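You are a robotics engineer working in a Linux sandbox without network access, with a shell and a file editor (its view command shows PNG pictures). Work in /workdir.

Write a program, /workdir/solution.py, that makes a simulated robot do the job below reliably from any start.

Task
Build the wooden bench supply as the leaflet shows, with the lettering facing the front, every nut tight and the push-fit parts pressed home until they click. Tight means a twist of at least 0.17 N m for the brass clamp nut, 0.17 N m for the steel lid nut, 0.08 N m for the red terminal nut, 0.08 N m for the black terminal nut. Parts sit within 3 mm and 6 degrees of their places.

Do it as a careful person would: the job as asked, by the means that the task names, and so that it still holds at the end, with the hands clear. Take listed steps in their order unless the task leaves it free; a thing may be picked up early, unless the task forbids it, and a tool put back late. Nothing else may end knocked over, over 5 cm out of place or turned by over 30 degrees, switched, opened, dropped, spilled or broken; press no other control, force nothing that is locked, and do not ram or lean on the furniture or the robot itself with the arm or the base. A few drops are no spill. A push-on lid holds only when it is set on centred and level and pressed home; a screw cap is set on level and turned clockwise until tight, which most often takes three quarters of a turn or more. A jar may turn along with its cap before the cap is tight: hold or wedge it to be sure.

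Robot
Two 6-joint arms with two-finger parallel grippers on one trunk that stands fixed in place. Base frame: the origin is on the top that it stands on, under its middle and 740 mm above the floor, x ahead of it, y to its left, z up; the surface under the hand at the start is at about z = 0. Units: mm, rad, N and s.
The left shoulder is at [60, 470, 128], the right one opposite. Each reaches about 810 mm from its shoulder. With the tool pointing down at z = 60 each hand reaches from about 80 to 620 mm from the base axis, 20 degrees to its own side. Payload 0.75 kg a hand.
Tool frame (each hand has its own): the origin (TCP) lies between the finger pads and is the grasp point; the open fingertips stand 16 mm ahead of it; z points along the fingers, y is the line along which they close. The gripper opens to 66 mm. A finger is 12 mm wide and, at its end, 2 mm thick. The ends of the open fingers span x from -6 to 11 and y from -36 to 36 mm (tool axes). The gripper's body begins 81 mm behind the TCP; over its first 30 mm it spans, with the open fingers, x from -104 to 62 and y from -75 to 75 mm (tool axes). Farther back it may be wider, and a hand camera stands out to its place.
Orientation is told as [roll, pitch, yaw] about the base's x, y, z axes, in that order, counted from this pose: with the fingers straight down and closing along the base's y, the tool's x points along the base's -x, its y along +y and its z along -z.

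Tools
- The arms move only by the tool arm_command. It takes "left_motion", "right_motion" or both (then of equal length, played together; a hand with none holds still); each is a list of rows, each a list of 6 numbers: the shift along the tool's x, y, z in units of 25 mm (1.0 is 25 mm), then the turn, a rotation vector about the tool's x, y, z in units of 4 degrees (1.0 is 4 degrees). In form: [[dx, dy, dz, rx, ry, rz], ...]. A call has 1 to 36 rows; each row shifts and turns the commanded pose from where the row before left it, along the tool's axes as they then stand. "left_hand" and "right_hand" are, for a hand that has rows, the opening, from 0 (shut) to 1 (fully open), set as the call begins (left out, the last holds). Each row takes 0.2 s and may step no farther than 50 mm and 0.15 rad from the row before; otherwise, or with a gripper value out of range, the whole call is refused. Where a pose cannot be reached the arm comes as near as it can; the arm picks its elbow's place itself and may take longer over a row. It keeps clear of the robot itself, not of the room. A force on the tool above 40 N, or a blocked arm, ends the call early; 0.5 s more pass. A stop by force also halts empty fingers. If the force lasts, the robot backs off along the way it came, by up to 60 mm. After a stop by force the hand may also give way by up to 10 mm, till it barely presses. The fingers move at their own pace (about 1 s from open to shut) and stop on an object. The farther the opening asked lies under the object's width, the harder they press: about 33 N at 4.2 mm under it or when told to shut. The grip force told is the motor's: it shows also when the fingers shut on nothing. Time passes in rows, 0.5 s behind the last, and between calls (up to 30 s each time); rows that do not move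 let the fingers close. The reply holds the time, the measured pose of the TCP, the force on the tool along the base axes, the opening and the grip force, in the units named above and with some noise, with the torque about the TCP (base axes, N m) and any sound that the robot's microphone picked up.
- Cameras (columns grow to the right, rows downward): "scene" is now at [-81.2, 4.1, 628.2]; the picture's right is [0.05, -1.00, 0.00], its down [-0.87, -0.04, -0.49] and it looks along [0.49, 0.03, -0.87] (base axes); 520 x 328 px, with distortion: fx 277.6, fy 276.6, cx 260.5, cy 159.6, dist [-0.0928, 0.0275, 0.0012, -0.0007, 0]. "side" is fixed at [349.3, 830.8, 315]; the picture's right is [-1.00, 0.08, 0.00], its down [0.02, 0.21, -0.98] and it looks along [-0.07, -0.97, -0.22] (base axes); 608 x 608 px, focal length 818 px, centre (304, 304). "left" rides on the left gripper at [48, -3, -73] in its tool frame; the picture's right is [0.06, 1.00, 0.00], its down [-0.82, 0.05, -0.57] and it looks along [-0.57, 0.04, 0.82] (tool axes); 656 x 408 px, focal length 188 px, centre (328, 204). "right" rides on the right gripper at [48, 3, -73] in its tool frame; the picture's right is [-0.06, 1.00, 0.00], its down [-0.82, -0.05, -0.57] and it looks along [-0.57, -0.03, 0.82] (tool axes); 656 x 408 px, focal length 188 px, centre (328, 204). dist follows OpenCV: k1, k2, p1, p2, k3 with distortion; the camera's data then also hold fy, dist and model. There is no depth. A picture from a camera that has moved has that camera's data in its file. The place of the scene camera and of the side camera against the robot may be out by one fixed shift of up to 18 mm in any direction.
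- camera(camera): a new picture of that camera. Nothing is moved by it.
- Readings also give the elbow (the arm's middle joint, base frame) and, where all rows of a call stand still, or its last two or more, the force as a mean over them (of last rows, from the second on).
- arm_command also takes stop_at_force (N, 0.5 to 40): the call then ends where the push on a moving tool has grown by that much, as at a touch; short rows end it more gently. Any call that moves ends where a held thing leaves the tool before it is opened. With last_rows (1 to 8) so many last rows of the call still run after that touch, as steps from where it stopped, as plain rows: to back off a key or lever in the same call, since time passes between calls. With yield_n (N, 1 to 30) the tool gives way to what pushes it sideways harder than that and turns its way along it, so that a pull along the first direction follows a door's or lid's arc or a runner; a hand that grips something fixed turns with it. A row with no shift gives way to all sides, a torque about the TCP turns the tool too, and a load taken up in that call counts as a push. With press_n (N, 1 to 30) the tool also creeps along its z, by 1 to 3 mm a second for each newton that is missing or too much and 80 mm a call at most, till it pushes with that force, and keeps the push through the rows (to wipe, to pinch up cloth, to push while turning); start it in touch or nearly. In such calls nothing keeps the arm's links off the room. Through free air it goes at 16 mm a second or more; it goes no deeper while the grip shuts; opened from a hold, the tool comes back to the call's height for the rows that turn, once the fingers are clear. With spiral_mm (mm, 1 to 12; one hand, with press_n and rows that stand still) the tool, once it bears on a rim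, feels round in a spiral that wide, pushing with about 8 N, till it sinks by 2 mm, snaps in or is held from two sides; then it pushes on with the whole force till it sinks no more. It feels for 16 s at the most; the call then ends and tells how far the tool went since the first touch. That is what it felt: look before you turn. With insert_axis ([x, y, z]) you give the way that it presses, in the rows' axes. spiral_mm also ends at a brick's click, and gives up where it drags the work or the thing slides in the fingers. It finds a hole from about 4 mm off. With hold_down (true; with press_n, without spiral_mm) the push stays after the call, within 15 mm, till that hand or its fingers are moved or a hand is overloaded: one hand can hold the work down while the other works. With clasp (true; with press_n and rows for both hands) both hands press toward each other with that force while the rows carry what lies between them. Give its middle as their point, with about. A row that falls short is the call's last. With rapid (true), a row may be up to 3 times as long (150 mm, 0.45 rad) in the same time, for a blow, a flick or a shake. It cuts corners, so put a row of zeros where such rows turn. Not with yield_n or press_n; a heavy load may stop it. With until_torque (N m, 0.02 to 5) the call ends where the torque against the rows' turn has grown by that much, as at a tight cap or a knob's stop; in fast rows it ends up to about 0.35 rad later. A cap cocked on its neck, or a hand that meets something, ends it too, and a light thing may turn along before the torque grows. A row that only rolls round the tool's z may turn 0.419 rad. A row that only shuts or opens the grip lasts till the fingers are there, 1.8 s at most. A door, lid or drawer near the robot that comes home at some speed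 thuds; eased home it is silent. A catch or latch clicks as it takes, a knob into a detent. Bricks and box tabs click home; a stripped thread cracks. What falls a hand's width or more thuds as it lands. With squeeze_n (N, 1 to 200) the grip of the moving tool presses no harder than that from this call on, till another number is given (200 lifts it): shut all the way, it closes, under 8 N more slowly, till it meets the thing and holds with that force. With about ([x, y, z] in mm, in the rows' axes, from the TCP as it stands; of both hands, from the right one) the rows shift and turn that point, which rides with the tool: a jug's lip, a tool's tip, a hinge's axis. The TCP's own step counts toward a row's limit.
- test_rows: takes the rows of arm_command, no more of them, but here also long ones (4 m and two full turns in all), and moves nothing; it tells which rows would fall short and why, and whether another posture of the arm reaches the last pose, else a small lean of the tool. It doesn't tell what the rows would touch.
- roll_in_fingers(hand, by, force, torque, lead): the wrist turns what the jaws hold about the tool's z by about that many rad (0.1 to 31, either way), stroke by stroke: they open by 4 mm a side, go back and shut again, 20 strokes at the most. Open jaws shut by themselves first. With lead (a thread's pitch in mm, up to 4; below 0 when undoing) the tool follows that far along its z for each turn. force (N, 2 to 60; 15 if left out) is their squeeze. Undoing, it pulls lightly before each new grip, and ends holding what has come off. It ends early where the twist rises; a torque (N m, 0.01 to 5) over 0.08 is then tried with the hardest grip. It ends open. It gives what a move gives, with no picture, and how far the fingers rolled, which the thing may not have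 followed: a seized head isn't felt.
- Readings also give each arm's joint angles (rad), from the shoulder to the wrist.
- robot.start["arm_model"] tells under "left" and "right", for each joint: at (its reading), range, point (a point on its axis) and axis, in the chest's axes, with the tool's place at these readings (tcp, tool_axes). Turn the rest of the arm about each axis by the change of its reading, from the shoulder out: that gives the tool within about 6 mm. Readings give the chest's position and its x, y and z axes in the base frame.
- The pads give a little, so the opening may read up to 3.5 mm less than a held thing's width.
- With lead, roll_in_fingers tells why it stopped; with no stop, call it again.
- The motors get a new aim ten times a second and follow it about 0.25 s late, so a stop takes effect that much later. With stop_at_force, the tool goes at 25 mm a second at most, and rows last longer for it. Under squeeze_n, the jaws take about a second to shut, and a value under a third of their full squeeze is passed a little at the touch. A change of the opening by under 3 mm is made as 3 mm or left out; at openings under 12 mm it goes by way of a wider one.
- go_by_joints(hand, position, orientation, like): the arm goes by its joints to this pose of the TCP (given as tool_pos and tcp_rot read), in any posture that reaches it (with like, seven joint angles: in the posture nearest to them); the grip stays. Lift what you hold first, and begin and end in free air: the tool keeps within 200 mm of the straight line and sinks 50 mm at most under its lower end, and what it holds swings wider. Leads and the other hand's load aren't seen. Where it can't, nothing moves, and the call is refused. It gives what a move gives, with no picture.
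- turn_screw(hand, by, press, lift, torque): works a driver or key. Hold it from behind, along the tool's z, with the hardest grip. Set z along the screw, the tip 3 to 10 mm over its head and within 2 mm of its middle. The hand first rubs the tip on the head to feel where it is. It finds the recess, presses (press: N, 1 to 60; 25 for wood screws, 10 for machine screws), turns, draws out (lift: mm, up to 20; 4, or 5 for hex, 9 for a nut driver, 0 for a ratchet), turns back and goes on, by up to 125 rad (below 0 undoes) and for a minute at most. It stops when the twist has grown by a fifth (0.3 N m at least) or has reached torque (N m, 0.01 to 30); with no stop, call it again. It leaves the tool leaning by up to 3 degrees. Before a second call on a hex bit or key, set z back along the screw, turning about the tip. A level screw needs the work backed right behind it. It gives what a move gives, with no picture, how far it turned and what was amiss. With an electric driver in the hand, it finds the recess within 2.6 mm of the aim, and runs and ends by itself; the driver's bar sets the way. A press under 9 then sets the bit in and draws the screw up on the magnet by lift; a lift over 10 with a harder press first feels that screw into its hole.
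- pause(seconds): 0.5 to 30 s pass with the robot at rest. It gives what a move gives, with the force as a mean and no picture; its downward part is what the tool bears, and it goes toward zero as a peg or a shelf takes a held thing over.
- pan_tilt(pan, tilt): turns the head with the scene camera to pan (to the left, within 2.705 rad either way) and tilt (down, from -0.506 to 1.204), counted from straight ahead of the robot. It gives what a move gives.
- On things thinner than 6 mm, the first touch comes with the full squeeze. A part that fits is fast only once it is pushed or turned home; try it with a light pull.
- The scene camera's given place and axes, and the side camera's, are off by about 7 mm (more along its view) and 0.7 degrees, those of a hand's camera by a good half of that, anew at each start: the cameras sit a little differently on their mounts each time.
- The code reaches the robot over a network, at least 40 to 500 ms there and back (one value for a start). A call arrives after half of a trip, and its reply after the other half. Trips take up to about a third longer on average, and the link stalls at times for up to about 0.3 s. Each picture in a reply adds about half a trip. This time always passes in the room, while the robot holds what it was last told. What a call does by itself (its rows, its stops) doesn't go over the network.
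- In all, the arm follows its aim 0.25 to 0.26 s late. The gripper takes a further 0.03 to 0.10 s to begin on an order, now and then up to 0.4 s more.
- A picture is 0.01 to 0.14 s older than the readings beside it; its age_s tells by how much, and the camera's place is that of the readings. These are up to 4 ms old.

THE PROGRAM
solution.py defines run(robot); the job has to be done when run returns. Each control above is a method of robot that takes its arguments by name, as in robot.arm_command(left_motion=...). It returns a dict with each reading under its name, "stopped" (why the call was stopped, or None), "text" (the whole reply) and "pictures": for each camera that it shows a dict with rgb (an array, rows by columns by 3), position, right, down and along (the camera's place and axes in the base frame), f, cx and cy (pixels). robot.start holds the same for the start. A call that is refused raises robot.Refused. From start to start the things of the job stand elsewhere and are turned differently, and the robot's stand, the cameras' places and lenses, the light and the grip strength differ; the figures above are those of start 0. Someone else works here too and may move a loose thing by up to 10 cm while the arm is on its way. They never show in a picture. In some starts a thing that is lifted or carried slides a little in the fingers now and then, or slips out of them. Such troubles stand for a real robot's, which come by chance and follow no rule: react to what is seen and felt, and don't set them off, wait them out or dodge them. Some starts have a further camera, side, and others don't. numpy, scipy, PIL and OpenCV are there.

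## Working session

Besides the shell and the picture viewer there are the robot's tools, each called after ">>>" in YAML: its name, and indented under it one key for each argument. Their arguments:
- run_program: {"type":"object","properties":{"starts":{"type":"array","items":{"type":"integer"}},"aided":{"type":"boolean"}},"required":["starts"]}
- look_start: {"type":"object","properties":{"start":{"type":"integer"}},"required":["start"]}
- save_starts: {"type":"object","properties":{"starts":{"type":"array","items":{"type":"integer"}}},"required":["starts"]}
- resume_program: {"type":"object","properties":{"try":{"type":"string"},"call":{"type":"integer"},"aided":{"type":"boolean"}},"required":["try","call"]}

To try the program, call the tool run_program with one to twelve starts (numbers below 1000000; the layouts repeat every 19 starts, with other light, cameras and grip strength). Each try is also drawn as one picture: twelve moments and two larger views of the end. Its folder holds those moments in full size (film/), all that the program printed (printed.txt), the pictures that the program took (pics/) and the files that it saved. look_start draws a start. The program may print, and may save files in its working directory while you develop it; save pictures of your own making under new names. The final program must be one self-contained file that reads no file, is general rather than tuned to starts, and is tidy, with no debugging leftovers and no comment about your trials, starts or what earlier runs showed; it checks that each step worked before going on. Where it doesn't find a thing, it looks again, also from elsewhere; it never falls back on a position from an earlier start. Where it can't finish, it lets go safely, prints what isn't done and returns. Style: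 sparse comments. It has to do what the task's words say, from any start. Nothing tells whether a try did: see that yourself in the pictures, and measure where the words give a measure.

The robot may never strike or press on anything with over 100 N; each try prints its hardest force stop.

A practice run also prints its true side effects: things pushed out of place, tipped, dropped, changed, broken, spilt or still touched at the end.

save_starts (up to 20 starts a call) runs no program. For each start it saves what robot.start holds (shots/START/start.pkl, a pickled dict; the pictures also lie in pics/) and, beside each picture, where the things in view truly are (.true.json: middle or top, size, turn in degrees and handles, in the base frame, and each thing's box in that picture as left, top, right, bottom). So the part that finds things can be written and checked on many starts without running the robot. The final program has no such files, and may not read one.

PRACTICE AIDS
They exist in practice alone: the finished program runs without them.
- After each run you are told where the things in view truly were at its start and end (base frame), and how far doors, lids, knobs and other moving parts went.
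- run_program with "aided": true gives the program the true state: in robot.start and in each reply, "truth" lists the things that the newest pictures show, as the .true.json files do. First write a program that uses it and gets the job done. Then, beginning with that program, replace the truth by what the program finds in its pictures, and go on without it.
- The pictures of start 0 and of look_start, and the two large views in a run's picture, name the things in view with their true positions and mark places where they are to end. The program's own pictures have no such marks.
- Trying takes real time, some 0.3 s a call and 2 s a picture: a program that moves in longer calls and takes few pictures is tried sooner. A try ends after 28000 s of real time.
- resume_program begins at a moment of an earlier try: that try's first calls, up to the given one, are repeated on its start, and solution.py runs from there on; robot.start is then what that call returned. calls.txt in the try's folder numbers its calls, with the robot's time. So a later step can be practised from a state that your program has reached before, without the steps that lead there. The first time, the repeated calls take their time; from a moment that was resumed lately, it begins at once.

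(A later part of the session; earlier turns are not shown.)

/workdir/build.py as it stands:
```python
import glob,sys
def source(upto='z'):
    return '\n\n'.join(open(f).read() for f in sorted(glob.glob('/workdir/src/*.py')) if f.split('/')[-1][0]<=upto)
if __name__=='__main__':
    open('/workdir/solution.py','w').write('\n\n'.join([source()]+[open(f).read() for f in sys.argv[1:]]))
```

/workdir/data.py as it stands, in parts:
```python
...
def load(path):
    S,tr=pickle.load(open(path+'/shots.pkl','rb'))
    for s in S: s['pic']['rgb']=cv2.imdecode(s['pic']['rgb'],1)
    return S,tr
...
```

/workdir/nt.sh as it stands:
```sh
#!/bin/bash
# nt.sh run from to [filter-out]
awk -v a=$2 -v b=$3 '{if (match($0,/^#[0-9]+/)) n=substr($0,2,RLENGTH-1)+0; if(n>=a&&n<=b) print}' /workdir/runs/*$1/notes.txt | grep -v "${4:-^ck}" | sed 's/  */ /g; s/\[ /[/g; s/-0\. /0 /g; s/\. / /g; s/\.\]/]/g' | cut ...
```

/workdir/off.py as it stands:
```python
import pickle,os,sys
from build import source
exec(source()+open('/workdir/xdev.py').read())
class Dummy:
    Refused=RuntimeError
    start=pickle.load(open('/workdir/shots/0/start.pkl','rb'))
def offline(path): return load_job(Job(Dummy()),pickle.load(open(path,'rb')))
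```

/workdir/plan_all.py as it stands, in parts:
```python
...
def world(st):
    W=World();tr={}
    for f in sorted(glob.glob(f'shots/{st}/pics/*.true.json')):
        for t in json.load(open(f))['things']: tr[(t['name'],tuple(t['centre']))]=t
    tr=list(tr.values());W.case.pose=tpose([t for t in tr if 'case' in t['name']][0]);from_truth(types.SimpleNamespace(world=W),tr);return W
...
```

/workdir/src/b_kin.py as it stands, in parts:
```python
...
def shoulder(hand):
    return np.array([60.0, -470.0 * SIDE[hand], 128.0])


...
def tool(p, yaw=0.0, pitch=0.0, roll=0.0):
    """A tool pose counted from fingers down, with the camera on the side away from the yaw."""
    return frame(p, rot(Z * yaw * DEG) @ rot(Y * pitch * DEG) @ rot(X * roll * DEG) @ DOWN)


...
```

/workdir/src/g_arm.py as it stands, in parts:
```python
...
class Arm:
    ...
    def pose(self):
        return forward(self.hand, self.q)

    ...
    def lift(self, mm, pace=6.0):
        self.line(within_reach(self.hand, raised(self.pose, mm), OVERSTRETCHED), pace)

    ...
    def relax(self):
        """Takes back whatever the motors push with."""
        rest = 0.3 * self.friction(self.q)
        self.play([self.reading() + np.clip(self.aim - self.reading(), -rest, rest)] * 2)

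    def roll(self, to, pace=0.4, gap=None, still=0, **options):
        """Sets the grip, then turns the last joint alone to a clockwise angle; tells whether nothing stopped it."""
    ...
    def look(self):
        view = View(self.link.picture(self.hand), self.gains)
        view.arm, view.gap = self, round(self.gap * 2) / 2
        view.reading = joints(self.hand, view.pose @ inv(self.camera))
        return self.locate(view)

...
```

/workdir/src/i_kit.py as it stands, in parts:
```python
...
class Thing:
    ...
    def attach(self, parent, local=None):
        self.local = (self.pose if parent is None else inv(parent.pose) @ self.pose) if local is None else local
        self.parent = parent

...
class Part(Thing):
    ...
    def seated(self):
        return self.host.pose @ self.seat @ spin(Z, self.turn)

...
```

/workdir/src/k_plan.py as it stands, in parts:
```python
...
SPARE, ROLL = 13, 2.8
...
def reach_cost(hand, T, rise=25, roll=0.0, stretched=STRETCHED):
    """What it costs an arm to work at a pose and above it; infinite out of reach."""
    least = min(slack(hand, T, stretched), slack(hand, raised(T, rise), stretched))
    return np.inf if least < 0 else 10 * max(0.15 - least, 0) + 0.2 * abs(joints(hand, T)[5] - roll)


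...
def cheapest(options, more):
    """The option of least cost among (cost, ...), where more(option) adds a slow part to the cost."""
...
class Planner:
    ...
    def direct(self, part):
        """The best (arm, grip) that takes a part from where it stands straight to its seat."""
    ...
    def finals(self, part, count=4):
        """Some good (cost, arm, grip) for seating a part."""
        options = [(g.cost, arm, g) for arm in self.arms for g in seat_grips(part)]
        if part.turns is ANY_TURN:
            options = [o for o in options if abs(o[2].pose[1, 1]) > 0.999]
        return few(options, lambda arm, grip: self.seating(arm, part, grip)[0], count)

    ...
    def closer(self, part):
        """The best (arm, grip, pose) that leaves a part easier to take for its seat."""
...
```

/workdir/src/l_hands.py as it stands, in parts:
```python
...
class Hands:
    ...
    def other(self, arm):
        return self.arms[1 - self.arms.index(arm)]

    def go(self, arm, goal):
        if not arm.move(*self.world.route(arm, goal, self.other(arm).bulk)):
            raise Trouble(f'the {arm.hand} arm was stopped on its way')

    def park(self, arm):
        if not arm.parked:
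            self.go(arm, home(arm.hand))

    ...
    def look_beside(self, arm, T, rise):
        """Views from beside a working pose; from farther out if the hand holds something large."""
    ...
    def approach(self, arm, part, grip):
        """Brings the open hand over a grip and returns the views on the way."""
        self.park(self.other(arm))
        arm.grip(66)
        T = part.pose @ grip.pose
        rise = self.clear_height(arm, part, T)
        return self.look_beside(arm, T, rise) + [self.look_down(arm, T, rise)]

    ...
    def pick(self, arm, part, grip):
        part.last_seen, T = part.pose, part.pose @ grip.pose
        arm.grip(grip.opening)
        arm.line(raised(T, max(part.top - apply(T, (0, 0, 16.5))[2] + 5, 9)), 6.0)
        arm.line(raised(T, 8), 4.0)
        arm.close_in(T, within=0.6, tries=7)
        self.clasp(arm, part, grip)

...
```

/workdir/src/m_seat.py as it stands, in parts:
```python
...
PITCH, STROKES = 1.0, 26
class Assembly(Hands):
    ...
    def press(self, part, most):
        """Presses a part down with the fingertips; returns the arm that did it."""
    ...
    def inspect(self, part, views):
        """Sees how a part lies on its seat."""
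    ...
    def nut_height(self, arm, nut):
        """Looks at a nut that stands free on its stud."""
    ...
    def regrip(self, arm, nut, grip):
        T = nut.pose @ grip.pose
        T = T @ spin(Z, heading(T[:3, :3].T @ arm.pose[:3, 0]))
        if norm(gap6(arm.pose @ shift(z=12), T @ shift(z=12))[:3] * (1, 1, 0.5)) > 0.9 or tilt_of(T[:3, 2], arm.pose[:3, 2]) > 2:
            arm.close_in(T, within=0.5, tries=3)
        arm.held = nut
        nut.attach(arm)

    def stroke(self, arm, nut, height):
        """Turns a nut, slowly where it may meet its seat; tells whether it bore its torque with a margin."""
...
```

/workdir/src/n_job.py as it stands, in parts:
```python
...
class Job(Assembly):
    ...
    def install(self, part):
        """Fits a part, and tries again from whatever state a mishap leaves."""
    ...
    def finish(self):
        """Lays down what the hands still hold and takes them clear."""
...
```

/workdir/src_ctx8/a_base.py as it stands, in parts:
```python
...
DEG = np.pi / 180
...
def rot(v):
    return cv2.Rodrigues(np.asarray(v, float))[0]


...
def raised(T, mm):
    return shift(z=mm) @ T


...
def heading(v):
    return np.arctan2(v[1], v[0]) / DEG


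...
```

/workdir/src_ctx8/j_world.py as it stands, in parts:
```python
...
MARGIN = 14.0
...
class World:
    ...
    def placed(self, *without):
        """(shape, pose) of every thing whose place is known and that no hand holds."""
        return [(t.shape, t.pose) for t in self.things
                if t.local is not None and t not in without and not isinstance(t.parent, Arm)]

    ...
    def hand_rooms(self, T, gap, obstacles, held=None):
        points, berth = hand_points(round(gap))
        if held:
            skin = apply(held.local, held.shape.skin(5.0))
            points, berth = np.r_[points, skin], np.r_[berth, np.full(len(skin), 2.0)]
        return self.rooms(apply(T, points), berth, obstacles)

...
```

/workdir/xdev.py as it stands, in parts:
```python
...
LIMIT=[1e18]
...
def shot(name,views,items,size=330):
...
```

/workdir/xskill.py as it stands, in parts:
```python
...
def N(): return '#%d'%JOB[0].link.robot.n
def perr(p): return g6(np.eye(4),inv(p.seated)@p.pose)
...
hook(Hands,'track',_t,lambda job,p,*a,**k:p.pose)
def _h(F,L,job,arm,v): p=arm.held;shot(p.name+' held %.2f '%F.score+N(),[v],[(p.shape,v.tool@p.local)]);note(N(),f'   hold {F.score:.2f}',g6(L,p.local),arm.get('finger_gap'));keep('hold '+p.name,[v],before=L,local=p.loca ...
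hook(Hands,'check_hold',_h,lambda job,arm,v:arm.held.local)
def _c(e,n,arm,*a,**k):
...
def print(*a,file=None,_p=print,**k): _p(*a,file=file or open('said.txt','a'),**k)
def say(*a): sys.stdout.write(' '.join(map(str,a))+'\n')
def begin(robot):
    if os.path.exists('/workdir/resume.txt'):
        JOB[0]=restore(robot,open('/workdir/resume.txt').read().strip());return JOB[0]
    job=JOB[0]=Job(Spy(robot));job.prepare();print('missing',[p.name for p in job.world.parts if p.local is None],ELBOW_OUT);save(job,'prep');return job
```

```bash
cd /workdir && cat > t.py <<'E'
from off import *
J=offline('runs/034_start50/ck_done9.pkl');W=J.world;P=J.planner
p=W.parts[10];print([(c,a.hand) for c,a,g in P.finals(p)])
c,b=P.closer(p);p.pose=b[2];print(p.pose[:3,3],P.direct(p))
E
python3 t.py
cat > e9.py <<'E'
ATTEMPTS=3
def side_look(job,nut,tag):
    arm=[a for a in job.arms if not a.parked][0];w=job.other(arm);c=nut.seated[:3,3]+6*Z;own=heading(shoulder(w.hand)-c);opts=[]
    for turn,far,pitch,up in itertools.product(range(-90,91,15),(60,80,110),(-35,-45),(0,20,40)):
        T=tool(c+far*(rot(Z*(own+turn)*DEG)@X)+up*Z,own+turn+180,pitch);opts.append((reach_cost(w.hand,T)+far/50+up/20,T))
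    T=cheapest(opts,lambda T:0 if job.world.hand_rooms(T,66,[*job.world.placed(),*arm.bulk]).min()>MARGIN else np.inf)[1]
    if T:
        w.grip(66);job.go(w,T[0]);v=w.look();shot(tag,[v],[(nut.shape,nut.seated)]);job.park(w)
def screw(job,arm,nut):
    height,grip,n=nut.height,arm.hold,0
    for k in range(11):
        start=arm.rolled
        tight=k>0 and job.stroke(arm,nut,min(height,2) if 0 else height)
        height-=PITCH*(arm.rolled-start)/(2*np.pi);nut.attach(nut.host,raised(nut.seat,max(height,0)));arm.held=None;arm.relax()
        if tight: arm.grip(grip.width+8);n+=1
        arm.roll(-ROLL,gap=grip.width+8);height=job.nut_height(arm,nut);say(' ',nut.name,k,tight,'%.1f'%height)
        if k==0 and nut.name=='black nut' and height>6:
            arm.lift(30);job.press(nut,20);arm.grip(66);job.inspect(nut,[arm.look(),*job.look_beside(arm,arm.pose,0)]);say('  pressed',perr(nut));height=nut.height
            job.approach(arm,nut,grip);job.pick(arm,nut,grip);continue
        if n>=2: break
        job.regrip(arm,nut,grip)
    arm.lift(40);side_look(job,nut,'side '+nut.name)
Job.screw=screw
def run(robot):
    t0=time.time();job=begin(robot);LIMIT[0]=t0+1500
    for k in (8,14,15,16):
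        p=job.world.parts[k]
        try: job.install(p)
        except Exception as e:
            say(N(),p.name,type(e).__name__,'' if isinstance(e,(Trouble,Overtime)) else traceback.format_exc()[-400:]);return
    job.finish()
E
python3 build.py xdev.py xskill.py e9.py
```

```text
[(np.float64(0.01664235565738652), 'right'), (np.float64(0.01664235565738652), 'right')]
[170.  60.   0.] (np.float64(0.07667842816971293), (<off.Arm object at 0x7f170c788190>, <off.Grip object at 0x7f1726f49b00>))
```

>>> run_program:
  starts: [57,65]
  aided: true

```text
start 57: the program ran to its end; ended at 513 s after 288 calls; force stops 2, the hardest at 51 N; side effects: ws red is still touched; picture: runs/035_start57/film.png
truly, at the start (base frame, mm): plywood supply case middle [278.0, -5.0, 46.0], turned -94.0 degrees; ring transformer middle [138.0, 317.0, 15.0], turned -79.0 degrees; steel clamp disc middle [223.0, 221.0, 18.0], turned -90.0 degrees; green regulator board middle [450.0, 2.0, 17.0], turned 12.0 degrees; cream front panel middle [433.0, 193.0, 36.0], turned -90.0 degrees; black back panel middle [478.0, 193.0, 36.0], turned -90.0 degrees; plywood supply lid middle [360.0, -185.0, 17.0], turned -91.0 degrees; brass clamp nut middle [314.0, 103.0, 8.0], turned -92.0 degrees; blue smoothing capacitor middle [403.0, 278.0, 11.0], turned 75.0 degrees; finned heat sink middle [303.0, 274.0, 9.0], turned -49.0 degrees; steel lid nut middle [459.0, 71.0, 8.0], turned -81.0 degrees; steel lid nut middle [416.0, -30.0, 8.0], turned -125.0 degrees; black panel voltmeter middle [363.0, -355.0, 12.0], turned -114.0 degrees; red rocker switch middle [273.0, -322.0, 8.0], turned 151.0 degrees; blue charging outlet middle [154.0, -74.0, 8.0], turned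 -159.0 degrees; white voltage knob middle [150.0, -363.0, 9.0], turned 122.0 degrees
truly, at the end (base frame, mm): plywood supply case middle [277.0, 7.0, 46.0], turned -99.0 degrees; ring transformer middle [138.0, 317.0, 15.0], turned -79.0 degrees; steel clamp disc middle [223.0, 221.0, 18.0], turned -90.0 degrees; green regulator board middle [450.0, 2.0, 17.0], turned 12.0 degrees; cream front panel middle [433.0, 193.0, 36.0], turned -90.0 degrees; black back panel middle [478.0, 193.0, 36.0], turned -90.0 degrees; plywood supply lid middle [72.0, -204.0, 38.0], turned 168.0 degrees; brass clamp nut middle [314.0, 103.0, 8.0], turned -92.0 degrees; blue smoothing capacitor middle [403.0, 278.0, 11.0], turned 75.0 degrees; finned heat sink middle [303.0, 274.0, 9.0], turned -49.0 degrees; steel lid nut middle [459.0, 71.0, 8.0], turned -81.0 degrees; steel lid nut middle [416.0, -30.0, 8.0], turned -125.0 degrees; black panel voltmeter middle [363.0, -355.0, 12.0], turned -114.0 degrees; red rocker switch middle [273.0, -322.0, 8.0], turned 151.0 degrees; blue charging outlet middle [146.0, -71.0, 8.0], turned -154.0 degrees; white voltage knob middle [150.0, -363.0, 9.0], turned 122.0 degrees
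#288 red nut Trouble

start 65: the program ran to its end; ended at 587 s after 353 calls; force stops 1, the hardest at 40 N; side effects: ws lid is still touched; ws red is still touched; picture: runs/035_start65/film.png
truly, at the start (base frame, mm): plywood supply case middle [190.0, -74.0, 46.0], turned 90.0 degrees; ring transformer middle [109.0, 58.0, 15.0], turned -107.0 degrees; steel clamp disc middle [203.0, 164.0, 18.0], turned -89.0 degrees; green regulator board middle [325.0, 120.0, 24.0], turned 155.0 degrees; cream front panel middle [413.0, 141.0, 36.0], turned -89.0 degrees; black back panel middle [458.0, 142.0, 36.0], turned -89.0 degrees; plywood supply lid middle [372.0, -378.0, 17.0], turned 164.0 degrees; brass clamp nut middle [276.0, 33.0, 8.0], turned -116.0 degrees; blue smoothing capacitor middle [551.0, 118.0, 11.0], turned 32.0 degrees; finned heat sink middle [218.0, 265.0, 9.0], turned 122.0 degrees; steel lid nut middle [346.0, -92.0, 8.0], turned 100.0 degrees; steel lid nut middle [427.0, -154.0, 8.0], turned 115.0 degrees; black panel voltmeter middle [231.0, -440.0, 12.0], turned 20.0 degrees; red rocker switch middle [253.0, -232.0, 8.0], turned 82.0 degrees; blue charging outlet middle [106.0, -325.0, 8.0], turned -74.0 degrees; white voltage knob middle [34.0, -273.0, 9.0], turned -63.0 degrees
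truly, at the end (base frame, mm): plywood supply case middle [188.0, -79.0, 46.0], turned 91.0 degrees; ring transformer middle [109.0, 58.0, 15.0], turned -107.0 degrees; steel clamp disc middle [203.0, 164.0, 18.0], turned -89.0 degrees; green regulator board middle [325.0, 120.0, 24.0], turned 155.0 degrees; cream front panel middle [413.0, 141.0, 36.0], turned -89.0 degrees; black back panel middle [458.0, 142.0, 36.0], turned -89.0 degrees; plywood supply lid middle [415.0, -246.0, 37.0], turned -70.0 degrees; brass clamp nut middle [276.0, 33.0, 8.0], turned -116.0 degrees; blue smoothing capacitor middle [551.0, 118.0, 11.0], turned 32.0 degrees; finned heat sink middle [218.0, 265.0, 9.0], turned 122.0 degrees; steel lid nut middle [346.0, -92.0, 8.0], turned 100.0 degrees; steel lid nut middle [423.0, -145.0, 8.0], turned 120.0 degrees; black panel voltmeter middle [231.0, -440.0, 12.0], turned 20.0 degrees; red rocker switch middle [253.0, -232.0, 8.0], turned 82.0 degrees; blue charging outlet middle [106.0, -325.0, 8.0], turned -74.0 degrees; white voltage knob middle [34.0, -273.0, 9.0], turned -63.0 degrees
#353 red nut Trouble
```

```bash
cd /workdir && cat runs/035_start57/sum.txt; ./nt.sh 035_start57 150 290 "^ck" | tail -75; cat runs/035_start65/sum.txt
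```

```text
#138 lid  true -2 -0 0 yaw 0 tilt 0 59s
#256 red nut TROUBLE the right arm cannot reach [225.  49. 109.]
#272 red nut TROUBLE the case was not seen where it had been
#186 dip 4.4 2 [-2.1 -0.9 10.8] [0 2 8] 
#187 dip 0.5 2.5 2.5 [-2 -1.9 10.4] [-2 -5 3] 
#188 dip 2.0 5 0 [-2.1 -1.9 10.4] [0 4 15] 
#189 dip -5.0 [-2 -1.7 10.4] [3 14 -0] 
#197 close_in(8) [-0.8 -2.4 12 -0.6 -0.5 0 ]
#198 dip 4.7 2 [-0.7 -1 10.4] [-3 -11 0] 
#199 dip 0.5 2.5 2.5 [-0.7 1.2 10.3] [-2 -8 2] 
#200 dip 2.0 5 0 [-0.7 1.3 10.2] [-3 -9 7] 
HOOK Traceback (most recent call last):
 File "solution.py", line 2434, in safe
 try: return f(*a,**k)
 ~^^^^^^^^
TypeError: <lambda>() got an unexpected keyword argument 'pushed'

HOOK Traceback (most recent call last):
 File "solution.py", line 2434, in safe
 try: return f(*a,**k)
 ~^^^^^^^^
TypeError: _h() got an unexpected keyword argument 'pushed'

#201 track lid 0.54 n465 [0.5 -1 0 0 -0.1 1.2]
 seen [-0.7 -1.2 11 -1.6 -0.2 -1.1] 
#202 dip -5.0 [-0.3 -1 11.3] [3 8 -2] 
#206 close_in(4) [1.3 -0.7 13.2 -0.1 -1.1 -0.1]
#207 dip 5.9 2 [1.6 -0.4 11 ] [0 -3 4] 
#208 dip 0.5 2.5 2.5 [2.2 -1.1 10.6] [-2 -9 -1] 
#209 dip 2.0 5 0 [2.2 -1.1 10.6] [2 2 10] 
#210 dip 2.0 6 2 [2.2 -2.5 10.6] [4 6 10] 
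#211 dip -5.0 [2.4 -2.4 15.3] [0 5 -3] 
#215 close_in(4) [1.7 0.6 12.6 -0.3 0.3 0 ]
#216 dip 5.3 2 [1.2 0.1 10.7] [-3 -12 2] 
#217 dip 0.5 2.5 2.5 [1.4 1.1 10.3] [-2 -9 4] 
#218 dip 2.0 5 0 [1.3 1.2 10.3] [1 3 14] 
#219 dip -5.0 [1.7 1 14.1] [3 10 -1] 
#227 close_in(8) [-0.4 2 14.5 -0.2 1.4 0 ]
#228 dip 7.2 2 [-0.3 2.1 10.6] [-2 -2 4] 
#229 dip 0.5 2.5 2.5 [-0.9 0.9 9.6] [-1 -2 4] 
#230 dip 2.0 5 0 [-1 0.9 9.5] [-2 2 12] 
HOOK Traceback (most recent call last):
 File "solution.py", line 2434, in safe
 try: return f(*a,**k)
 ~^^^^^^^^
TypeError: <lambda>() got an unexpected keyword argument 'pushed'

HOOK Traceback (most recent call last):
 File "solution.py", line 2434, in safe
 try: return f(*a,**k)
 ~^^^^^^^^
TypeError: _h() got an unexpected keyword argument 'pushed'

#231 track lid 0.50 n473 [0.2 -1.7 -0.1 0.1 0.1 0.7]
 seen [-0.6 -1.4 10.5 -2.1 1.8 -0.9] 
#232 dip -5.0 [-0.5 -0.9 10.9] [-1 0 -4] 
 ! case moved [1 -2 1] by call 234
#240 close_in(8) [-1.4 1.3 14.8 -0.1 0.4 0 ]
#241 dip 7.5 2 [-1.7 1.1 10.6] [-4 -5 7] 
#242 dip 0.5 2.5 2.5 [-1.9 0 10.2] [1 7 11] 
#243 dip 2.0 5 0 [-1.9 0 10.2] [-3 -8 6] 
#244 dip 2.0 6 2 [-2 0.1 9.7] [-3 -3 13] 
#245 dip -5.0 [-1.8 2.1 10.2] [0 4 -4] 
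#252 close_in(7) [-0.5 -0.9 12 -0.8 -1 -0.2]
#253 dip 4.7 2 [-0.6 -0.7 9.6] [-3 -8 0] 
#254 dip 0.5 2.5 2.5 [-0.9 1.8 9.3] [4 6 12] 
#255 dip 2.0 5 0 [-1 1.8 9.4] [-2 -9 4] 
#256 dip -5.0 [-0.6 1.6 9.8] [1 3 -3] 
#256 TROUBLE the right arm cannot reach [225 49 109]
#260 hold 0.47 [-0.8 0 -0.7 -0.1 1.8 0 ] 15.8
#272 find_case done
#272 TROUBLE the case was not seen where it had been
 ! case moved [-1 12 -6] by call 277
#278 hold 0.40 [0.7 0 -0.7 0 -1.5 0 ] 15.8
#281 ! stopped in row 4 (right hand): the force on the tool passed its limit at 51 N (the readings are from after the st
#284 ! stopped in row 2 (right hand): the force on the tool passed its limit at 46 N (the readings are from after the st
#285 close_in(6) [27.9 216.5 -60.7 1.3 -2.2 -163.4]
#286 dip 5.0 2 [27.8 216.5 -60.7] [-1 -13 33] 
#134 lid  true 0 0 0 yaw 0 tilt 0 58s
#321 red nut TROUBLE the red nut would not go in
#337 red nut TROUBLE the case was not seen where it had been
```

```bash
cd /workdir && sed -i 's/^def _h(F,L,job,arm,v):/def _h(F,L,job,arm,v,**k):/; s/lambda job,arm,v:arm.held.local/lambda job,arm,v,**k:arm.held.local/' xskill.py; ./nt.sh 034_start50 594 700 "^ck\|track\|roll" | head -30; echo; ./nt.sh 035_start57 150 188 "^ck\|HOOK\|File\|try:\|~\|TypeE\|^$" | head -30; echo;  ./nt.sh 035_start65 150 230 "^ck\|HOOK\|File\|try:\|~\|TypeE\|^$" | head -50
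```

```text
#594 hold 0.47 [0.1 -0.1 0 0 0.1 0 ] 20.8
#594 presented [0.7 0 29.7 0.3 0.1 -0.1] true 0 -1 28 yaw - tilt 1
#598 close_in(3) [-0.2 0.3 17.6 0.7 -0.1 0 ]
#599 dip 5.8 2 [0.7 -0.6 14.7] [-5 4 6] 
#600 dip 0.5 2.5 2.5 [0.1 -0.6 14.7] [2 -3 11] 
#601 dip 2.0 5 0 [0 -0.4 14.6] [-1 1 9] 
#602 hold 0.43 [0.1 0 -0.1 0 0.4 0 ] 20.8
 seen [0.5 -0.2 14.8 0.4 -0.6 0.1] true -1 -1 14 yaw - tilt 1
#603 dip -5.0 [0.4 -1.9 15.3] [5 -5 -1] 
#608 close_in(5) [0.2 0.4 17.6 0.4 0.2 0 ]
#609 dip 5.8 2 [0.6 1.4 10.9] [-2 3 0] 
#610 dip 0.5 2.5 2.5 [0.2 -0.3 4.2] [2 -1 6] 
#611 hold 0.40 [0.2 0 -0.1 0 0.3 0 ] 20.9
 seen [0.4 1.5 4.4 -0.9 -0.1 0.1] true 0 -0 3 yaw - tilt 0
#612 dip 1.4 2 0 [0.4 1.5 4.4] [-4 5 4] 
#613 dip 1.4 4 0 [0.4 1.5 4.3] [-5 5 8] 
#614 dip 1.3 5 1.2 [0.4 1.6 4.1] [-4 6 8] 
#615 dip 1.1 8 2 [0.5 1.7 3.6] [0 0 15] 
#615 lower done
#618 nut at 4.3 [[0.0, 15.0], [81.0, 96.0]]
#627 nut at 3.4 [[0.0, 15.0], [80.0, 95.0]]
#636 nut at 2.6 [[0.0, 15.0], [80.0, 95.0]]
#641 nut at 2.0 [[0.0, 15.0], [79.0, 94.0]]
#648 nut at 1.4 [[0.0, 15.0], [78.0, 93.0]]
#655 dip 0.0 6 [-0.5 2.4 0.7] [-7 7 8] 
#664 nut at 0.6 [[0.0, 15.0], [78.0, 93.0]]
#671 dip 0.0 6 [-0.4 1.7 1 ] [-6 6 10] 
#680 nut at 0.7 [[0.0, 15.0], [78.0, 93.0]]
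#687 dip 0.0 6 [0 0.2 0.4] [-6 6 8] 
#696 nut at 0.9 [[0.0, 15.0], [78.0, 93.0]]

#153 hold 0.65 [0.7 -0.1 -0.5 0 2.3 0 ] 15.8
#153 fetch red nut right True lean 0 [0.4 -0.1 -0.9 0 2.3 0 ]
#155 hold 0.60 [0.2 0 -0.3 0 0.7 0 ] 15.8
#155 track case 0.63 n536 [0.7 0.3 0.4 -0.1 -0.6 -0.3]
#157 hold 0.57 [0.2 0 -0.3 0 0 0 ] 15.8
#157 track lid 0.53 n1014 [-0.2 0 0.1 -0.1 0.1 0 ]
#157 presented [-1 -0.6 24.9 0.1 0.2 0.5] 
#163 close_in(5) [0.3 0.1 11.8 -0.5 -0.1 0 ]
#164 dip 4.5 2 [-0.4 -1.3 10.5] [-1 -4 4] 
 ! case moved [-1 2 0] by call 165
#165 dip 0.5 2.5 2.5 [-0.4 -1.4 10.4] [-3 -8 2] 
#166 dip 2.0 5 0 [-0.6 -1.3 10.3] [1 0 11] 
#167 track lid 0.47 n471 [-0.1 -0.2 0.1 0 -0.2 -0.4]
 seen [-0.6 -1.5 10.9 -2.2 0.4 0.2] 
#168 dip -5.0 [0 -1.1 11.1] [2 6 -3] 
#173 close_in(5) [-0.2 -0.1 11.8 0.1 -0.1 -0.1]
#174 dip 4.5 2 [0.3 0.4 11 ] [-3 -9 2] 
#175 dip 0.5 2.5 2.5 [0.3 0.9 10.7] [0 3 6] 
#176 dip 2.0 5 0 [0.2 0.6 10.8] [-4 -9 4] 
#177 dip 2.0 6 2 [0.3 0.4 10.6] [0 0 9] 
#178 dip -5.0 [0.6 0.1 18.8] [2 5 -2] 
#185 close_in(7) [-1.9 -0.1 11.7 -0.1 0.8 -0.1]
#186 dip 4.4 2 [-2.1 -0.9 10.8] [0 2 8] 
#187 dip 0.5 2.5 2.5 [-2 -1.9 10.4] [-2 -5 3] 
#188 dip 2.0 5 0 [-2.1 -1.9 10.4] [0 4 15] 

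#150 hold 0.66 [0.5 -0.1 0 0 2.3 0 ] 15.6
#150 fetch red nut right True lean 0 [0 -0.1 -0.3 0 2.3 0 ]
#152 hold 0.69 [0.1 0 0 0 0.9 0 ] 15.6
#152 track case 0.57 n630 [0.1 1.3 0.2 0.7 0.2 -0.2]
#154 hold 0.59 [0.3 0 -0.2 0 0.7 0 ] 15.6
#154 track lid 0.55 n1220 [0.2 -0.1 0.3 -0.1 -0.1 0 ]
#154 presented [0.1 0.1 27.9 -0.3 0.8 0.3] 
#158 close_in(3) [-0.4 0.2 11.6 -0.4 -0.1 0.1]
#159 dip 4.3 2 [-0.5 -0.2 9.9] [-1 -4 8] 
#160 dip 0.5 2.5 2.5 [-0.4 -0.2 9.8] [0 0 10] 
#161 dip 2.0 5 0 [-0.4 -0.1 9.8] [-4 -6 12] 
#162 track lid 0.49 n607 [0.1 -0.6 -0.1 -0.1 0 0.3]
 seen [-0.4 -0.7 10.2 -2.3 1.6 -0.5] 
#163 dip -5.0 [-0.4 -0.9 10.6] [1 3 -2] 
#166 close_in(3) [-0.7 -0.5 13.5 -0.6 0.3 0.1]
#167 dip 6.2 2 [-0.1 -0.5 10.1] [-4 -6 5] 
#168 dip 0.5 2.5 2.5 [0.4 -0.2 9.9] [-3 -5 5] 
#169 dip 2.0 5 0 [0.3 -0.2 9.9] [-3 -3 10] 
#170 dip 2.0 6 2 [0.2 -0.5 9.6] [-2 -4 10] 
#171 dip -5.0 [-0.1 -0.3 12.6] [3 5 -2] 
 ! case moved [2 0 1] by call 176
#177 close_in(6) [-2.1 0 12.3 -0.2 1 -0.1]
#178 dip 5.0 2 [-2.5 -0.3 9.6] [-2 -5 4] 
#179 dip 0.5 2.5 2.5 [-2.7 -0.8 9.5] [-1 -1 6] 
#180 dip 2.0 5 0 [-2.8 -0.9 9.4] [-2 -3 12] 
#181 dip -5.0 [-3.3 -1.9 12.4] [2 4 -2] 
#188 close_in(7) [-0.9 -1.4 11.8 -0.8 -0.3 0 ]
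#189 dip 4.5 2 [-0.7 -1 10 ] [-2 -4 1] 
#190 dip 0.5 2.5 2.5 [0.3 -1 9.6] [-1 -3 3] 
#191 dip 2.0 5 0 [0.2 -1.1 9.6] [-1 -5 8] 
#192 track lid 0.52 n611 [-0.5 0.2 0.1 0 0 0.2]
 seen [-0.2 -0.7 10.1 -1.9 0.9 -0.3] 
 ! case moved [-2 0 -1] by call 193
#193 dip -5.0 [-0.6 -1.6 14.3] [3 5 -3] 
#197 close_in(4) [-0.1 -1.5 12.7 -0.6 0.1 -0.1]
#198 dip 5.4 2 [0.2 -1.1 10.2] [-2 -6 5] 
#199 dip 0.5 2.5 2.5 [0.6 -0.8 9.8] [2 0 6] 
#200 dip 2.0 5 0 [0.6 -0.7 9.7] [0 -7 12] 
#201 dip 2.0 6 2 [0.7 -0.9 9.5] [3 0 16] 
#202 dip -5.0 [2 0.5 9.8] [7 5 -0] 
#206 close_in(4) [1.4 0.1 13.2 -0.6 0.1 0.1]
#207 dip 5.9 2 [1.5 -0.1 9.5] [-2 -6 8] 
#208 dip 0.5 2.5 2.5 [1.2 -0.7 9.3] [1 -2 11] 
#209 dip 2.0 5 0 [1.2 -0.8 9.2] [0 -5 14] 
#210 dip -5.0 [1.1 -1.3 10.5] [4 5 -2] 
#216 close_in(6) [0.5 1.1 12.5 -0.2 0.5 0 ]
#217 dip 5.2 2 [0.2 0.8 9.2] [-2 -5 -0] 
#218 dip 0.5 2.5 2.5 [-0.1 -0.9 9 ] [-1 -3 2] 
#219 dip 2.0 5 0 [-0.1 -0.8 9 ] [-2 -5 10] 
#220 track lid 0.49 n623 [-0.7 -0.3 0 0 0 0.5]
```

```bash
cd /workdir && ls -d runs/00* runs/01[0-2]* | tr '\n' ' '; grep -l -i leaflet runs/00*/solution.py runs/01[01]*/solution.py; for d in runs/00[3-6]*; do echo $d $(ls $d/pics | grep png | wc -l) $(ls $d | head -12); done
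```

```text
runs/002_start1 runs/003_start0 runs/004_start0 runs/005_start0 runs/006_start0 runs/007_start0 runs/007_start16 runs/008_start0 runs/009_start0 runs/010_start0 runs/011_start0 runs/012_start10 runs/012_start13 runs/012_start16 runs/012_start2 runs/012_start3 runs/012_start8 runs/003_start0 12 calls.txt film film.png pics printed.txt solution.py
runs/004_start0 19 calls.txt film film.png pics printed.txt solution.py
runs/005_start0 12 calls.txt film film.png pics printed.txt solution.py
runs/006_start0 50 calls.txt film film.png pics printed.txt shots.pkl solution.py
```

```bash
cd /workdir && python3 - <<'E'
import glob,cv2,numpy as np
fs=sorted(glob.glob('runs/004_start0/pics/*.png'))[4:]+sorted(glob.glob('runs/005_start0/pics/*.png'))[4:]
ims=[]
for f in fs:
    im=cv2.resize(cv2.imread(f),(262,163),interpolation=cv2.INTER_AREA);cv2.putText(im,f[5:8]+f[-14:-4],(2,12),0,.4,(0,0,255),1);ims.append(im)
ims+=[ims[0]*0]*(-len(ims)%5)
cv2.imwrite('v/a.png',np.vstack([np.hstack(ims[k:k+5]) for k in range(0,len(ims),5)]))
E
```

```text
(no output)
```

View /workdir/v/a.png

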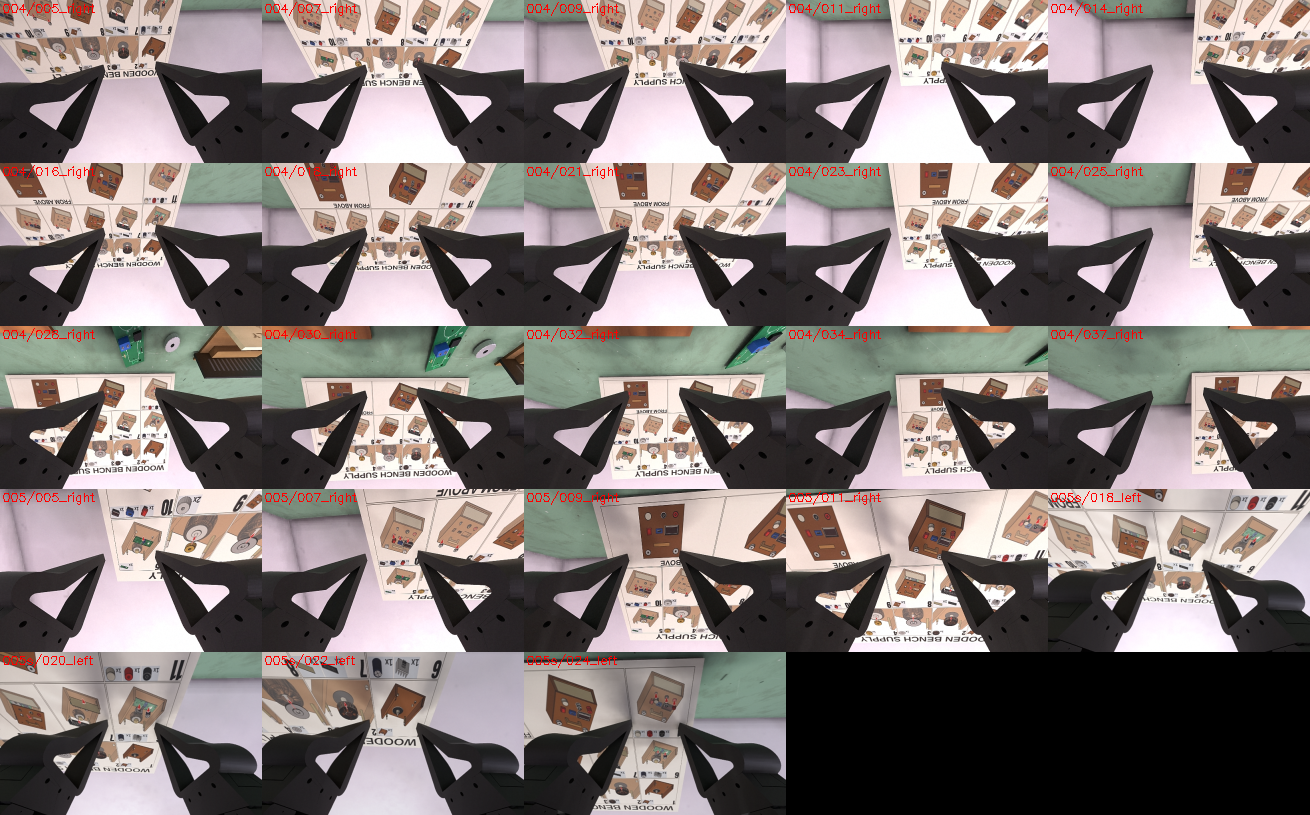

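```bash
cd /workdir && python3 - <<'E'
import glob,cv2,numpy as np
def c(f,x0,y0,x1,y1,k):
    im=cv2.imread(glob.glob(f)[0])[y0:y1,x0:x1];im=cv2.resize(im,None,fx=k,fy=k,interpolation=cv2.INTER_CUBIC)[::-1,::-1];return cv2.resize(im,(640,640))
a=c('runs/005_start0/pics/011_right.png',300,10,470,180,4);b=c('runs/005_start0/pics/024_left.png',270,30,440,200,4)
d=c('runs/005_start0/pics/024_left.png',40,40,210,210,4);e=c('runs/004_start0/pics/019_right.png',340,0,470,130,4)
cv2.imwrite('v/a.png',np.vstack([np.hstack([a,b]),np.hstack([d,e])]))
E
```

```text
Traceback (most recent call last):
  File "<stdin>", line 5, in <module>
  File "<stdin>", line 3, in c
IndexError: list index out of range
```

View /workdir/v/a.png

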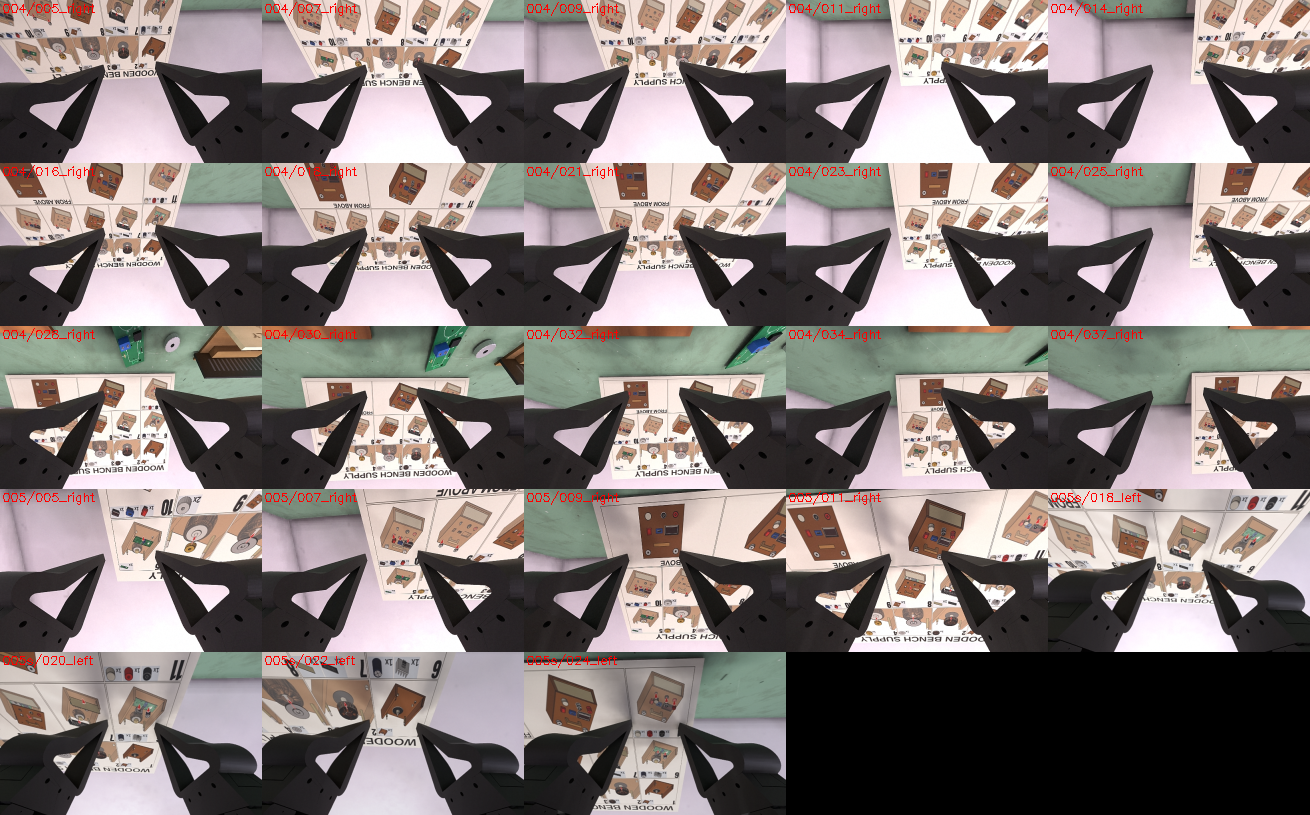

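```bash
cd /workdir && python3 - <<'E'
import glob,cv2,numpy as np
def c(f,x0,y0,x1,y1):
    im=cv2.imread(glob.glob(f)[0])[y0:y1,x0:x1];return cv2.resize(im[::-1,::-1],(560,560),interpolation=cv2.INTER_CUBIC)
a=c('runs/005_start0/pics/*011_right.png',300,10,470,180);b=c('runs/005_start0/pics/*024_left.png',270,30,440,200)
cv2.imwrite('v/a.png',np.hstack([a,b]))
E
ls runs/005_start0/pics | grep png | tr '\n' ' '
```

```text
000_left.png 000_right.png 000_scene.png 000_side.png 005_right.png 007_right.png 009_right.png 011_right.png 018_left.png 020_left.png 022_left.png 024_left.png 
```

View /workdir/v/a.png

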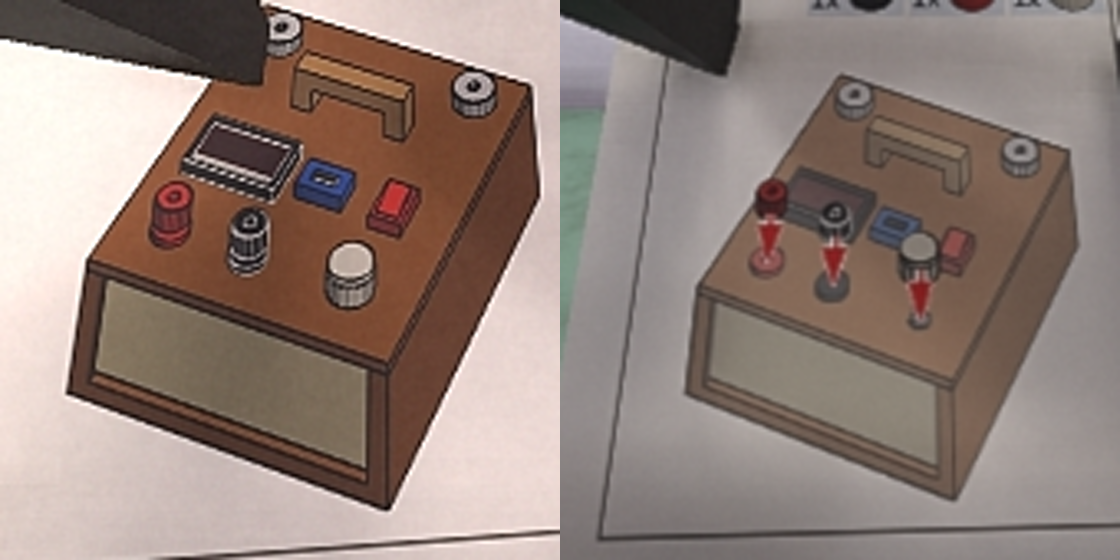

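```bash
cd /workdir && cat > rd2.py <<'E'
import pickle,numpy as np,sys,glob
np.set_printoptions(precision=2,suppress=True,linewidth=200)
f=open(sorted(glob.glob('/workdir/runs/*'+sys.argv[1]))[-1]+'/rec.pkl','rb');a0,b0=map(int,sys.argv[2:4])
while True:
    try: n,k,a,r=pickle.load(f)
    except EOFError: break
    if a0<=n<=b0:
        h='left' if 'left_motion' in a else 'right'
        print(n,h[0],*(len(y) if x.endswith('motion') else f'{x[-6:]}={y:.2f}' for x,y in a.items()),np.array(r[h+'_tool_pos']),np.delete(r[h+'_joint angles'],2),np.array(r[h+'_ft_force']).round(),r[h+'_finger_gap'],(r['stopped'] or '')[:30])
E
python3 rd2.py 035_start57 250 260; python3 rd2.py 035_start57 163 165
```

```text
250 r 2 [227.2  43.4 110.3] [ 1.25  0.95  0.43  0.02  1.93 -2.82] [ 4. 13. -1.] 15.8 
251 r 2 [227.2  43.6 107.7] [ 1.25  0.96  0.43  0.03  1.93 -2.82] [ -3. -11.  -3.] 15.8 
252 r 2 [227.1  44.2 108.2] [ 1.25  0.96  0.43  0.03  1.92 -2.82] [ 5. 13. -0.] 15.8 
253 r 5 [227.2  44.2 105.8] [ 1.25  0.97  0.41  0.03  1.93 -2.82] [-3. -8.  0.] 15.8 
254 r 25 [226.8  41.8 105.5] [ 1.24  0.97  0.43  0.03  1.94 -2.82] [ 4.  6. 12.] 15.8 
255 r 6 [226.9  41.9 105.6] [ 1.24  0.98  0.41  0.03  1.95 -2.82] [-2. -9.  4.] 15.8 
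256 r 4 [226.6  42.1 106. ] [ 1.24  0.97  0.41  0.03  1.94 -2.82] [ 1.  3. -3.] 15.8 
257 r 2 [226.7  41.8 106.9] [ 1.24  0.98  0.41  0.03  1.95 -2.82] [-2. -5. -4.] 15.8 
258 r 9 [225.   42.2 149.7] [ 1.24  0.84  0.51  0.04  1.88 -2.83] [ 4. 14.  0.] 15.8 
259 r 4 [244.5 -15.1 138.8] [ 1.19  0.64  0.92 -0.    1.76 -2.88] [ 3. 11.  0.] 15.8 
163 r 2 [226.1  46.7 110.2] [ 1.26  0.8   0.72 -0.01  1.69 -2.79] [ 2.  6. -2.] 15.8 
164 r 5 [227.1  47.8 108.9] [ 1.26  0.81  0.72 -0.02  1.69 -2.79] [-1. -4.  4.] 15.8 
165 r 25 [227.2  47.9 108.8] [ 1.26  0.81  0.71 -0.02  1.69 -2.78] [-3. -8.  2.] 15.8 
```

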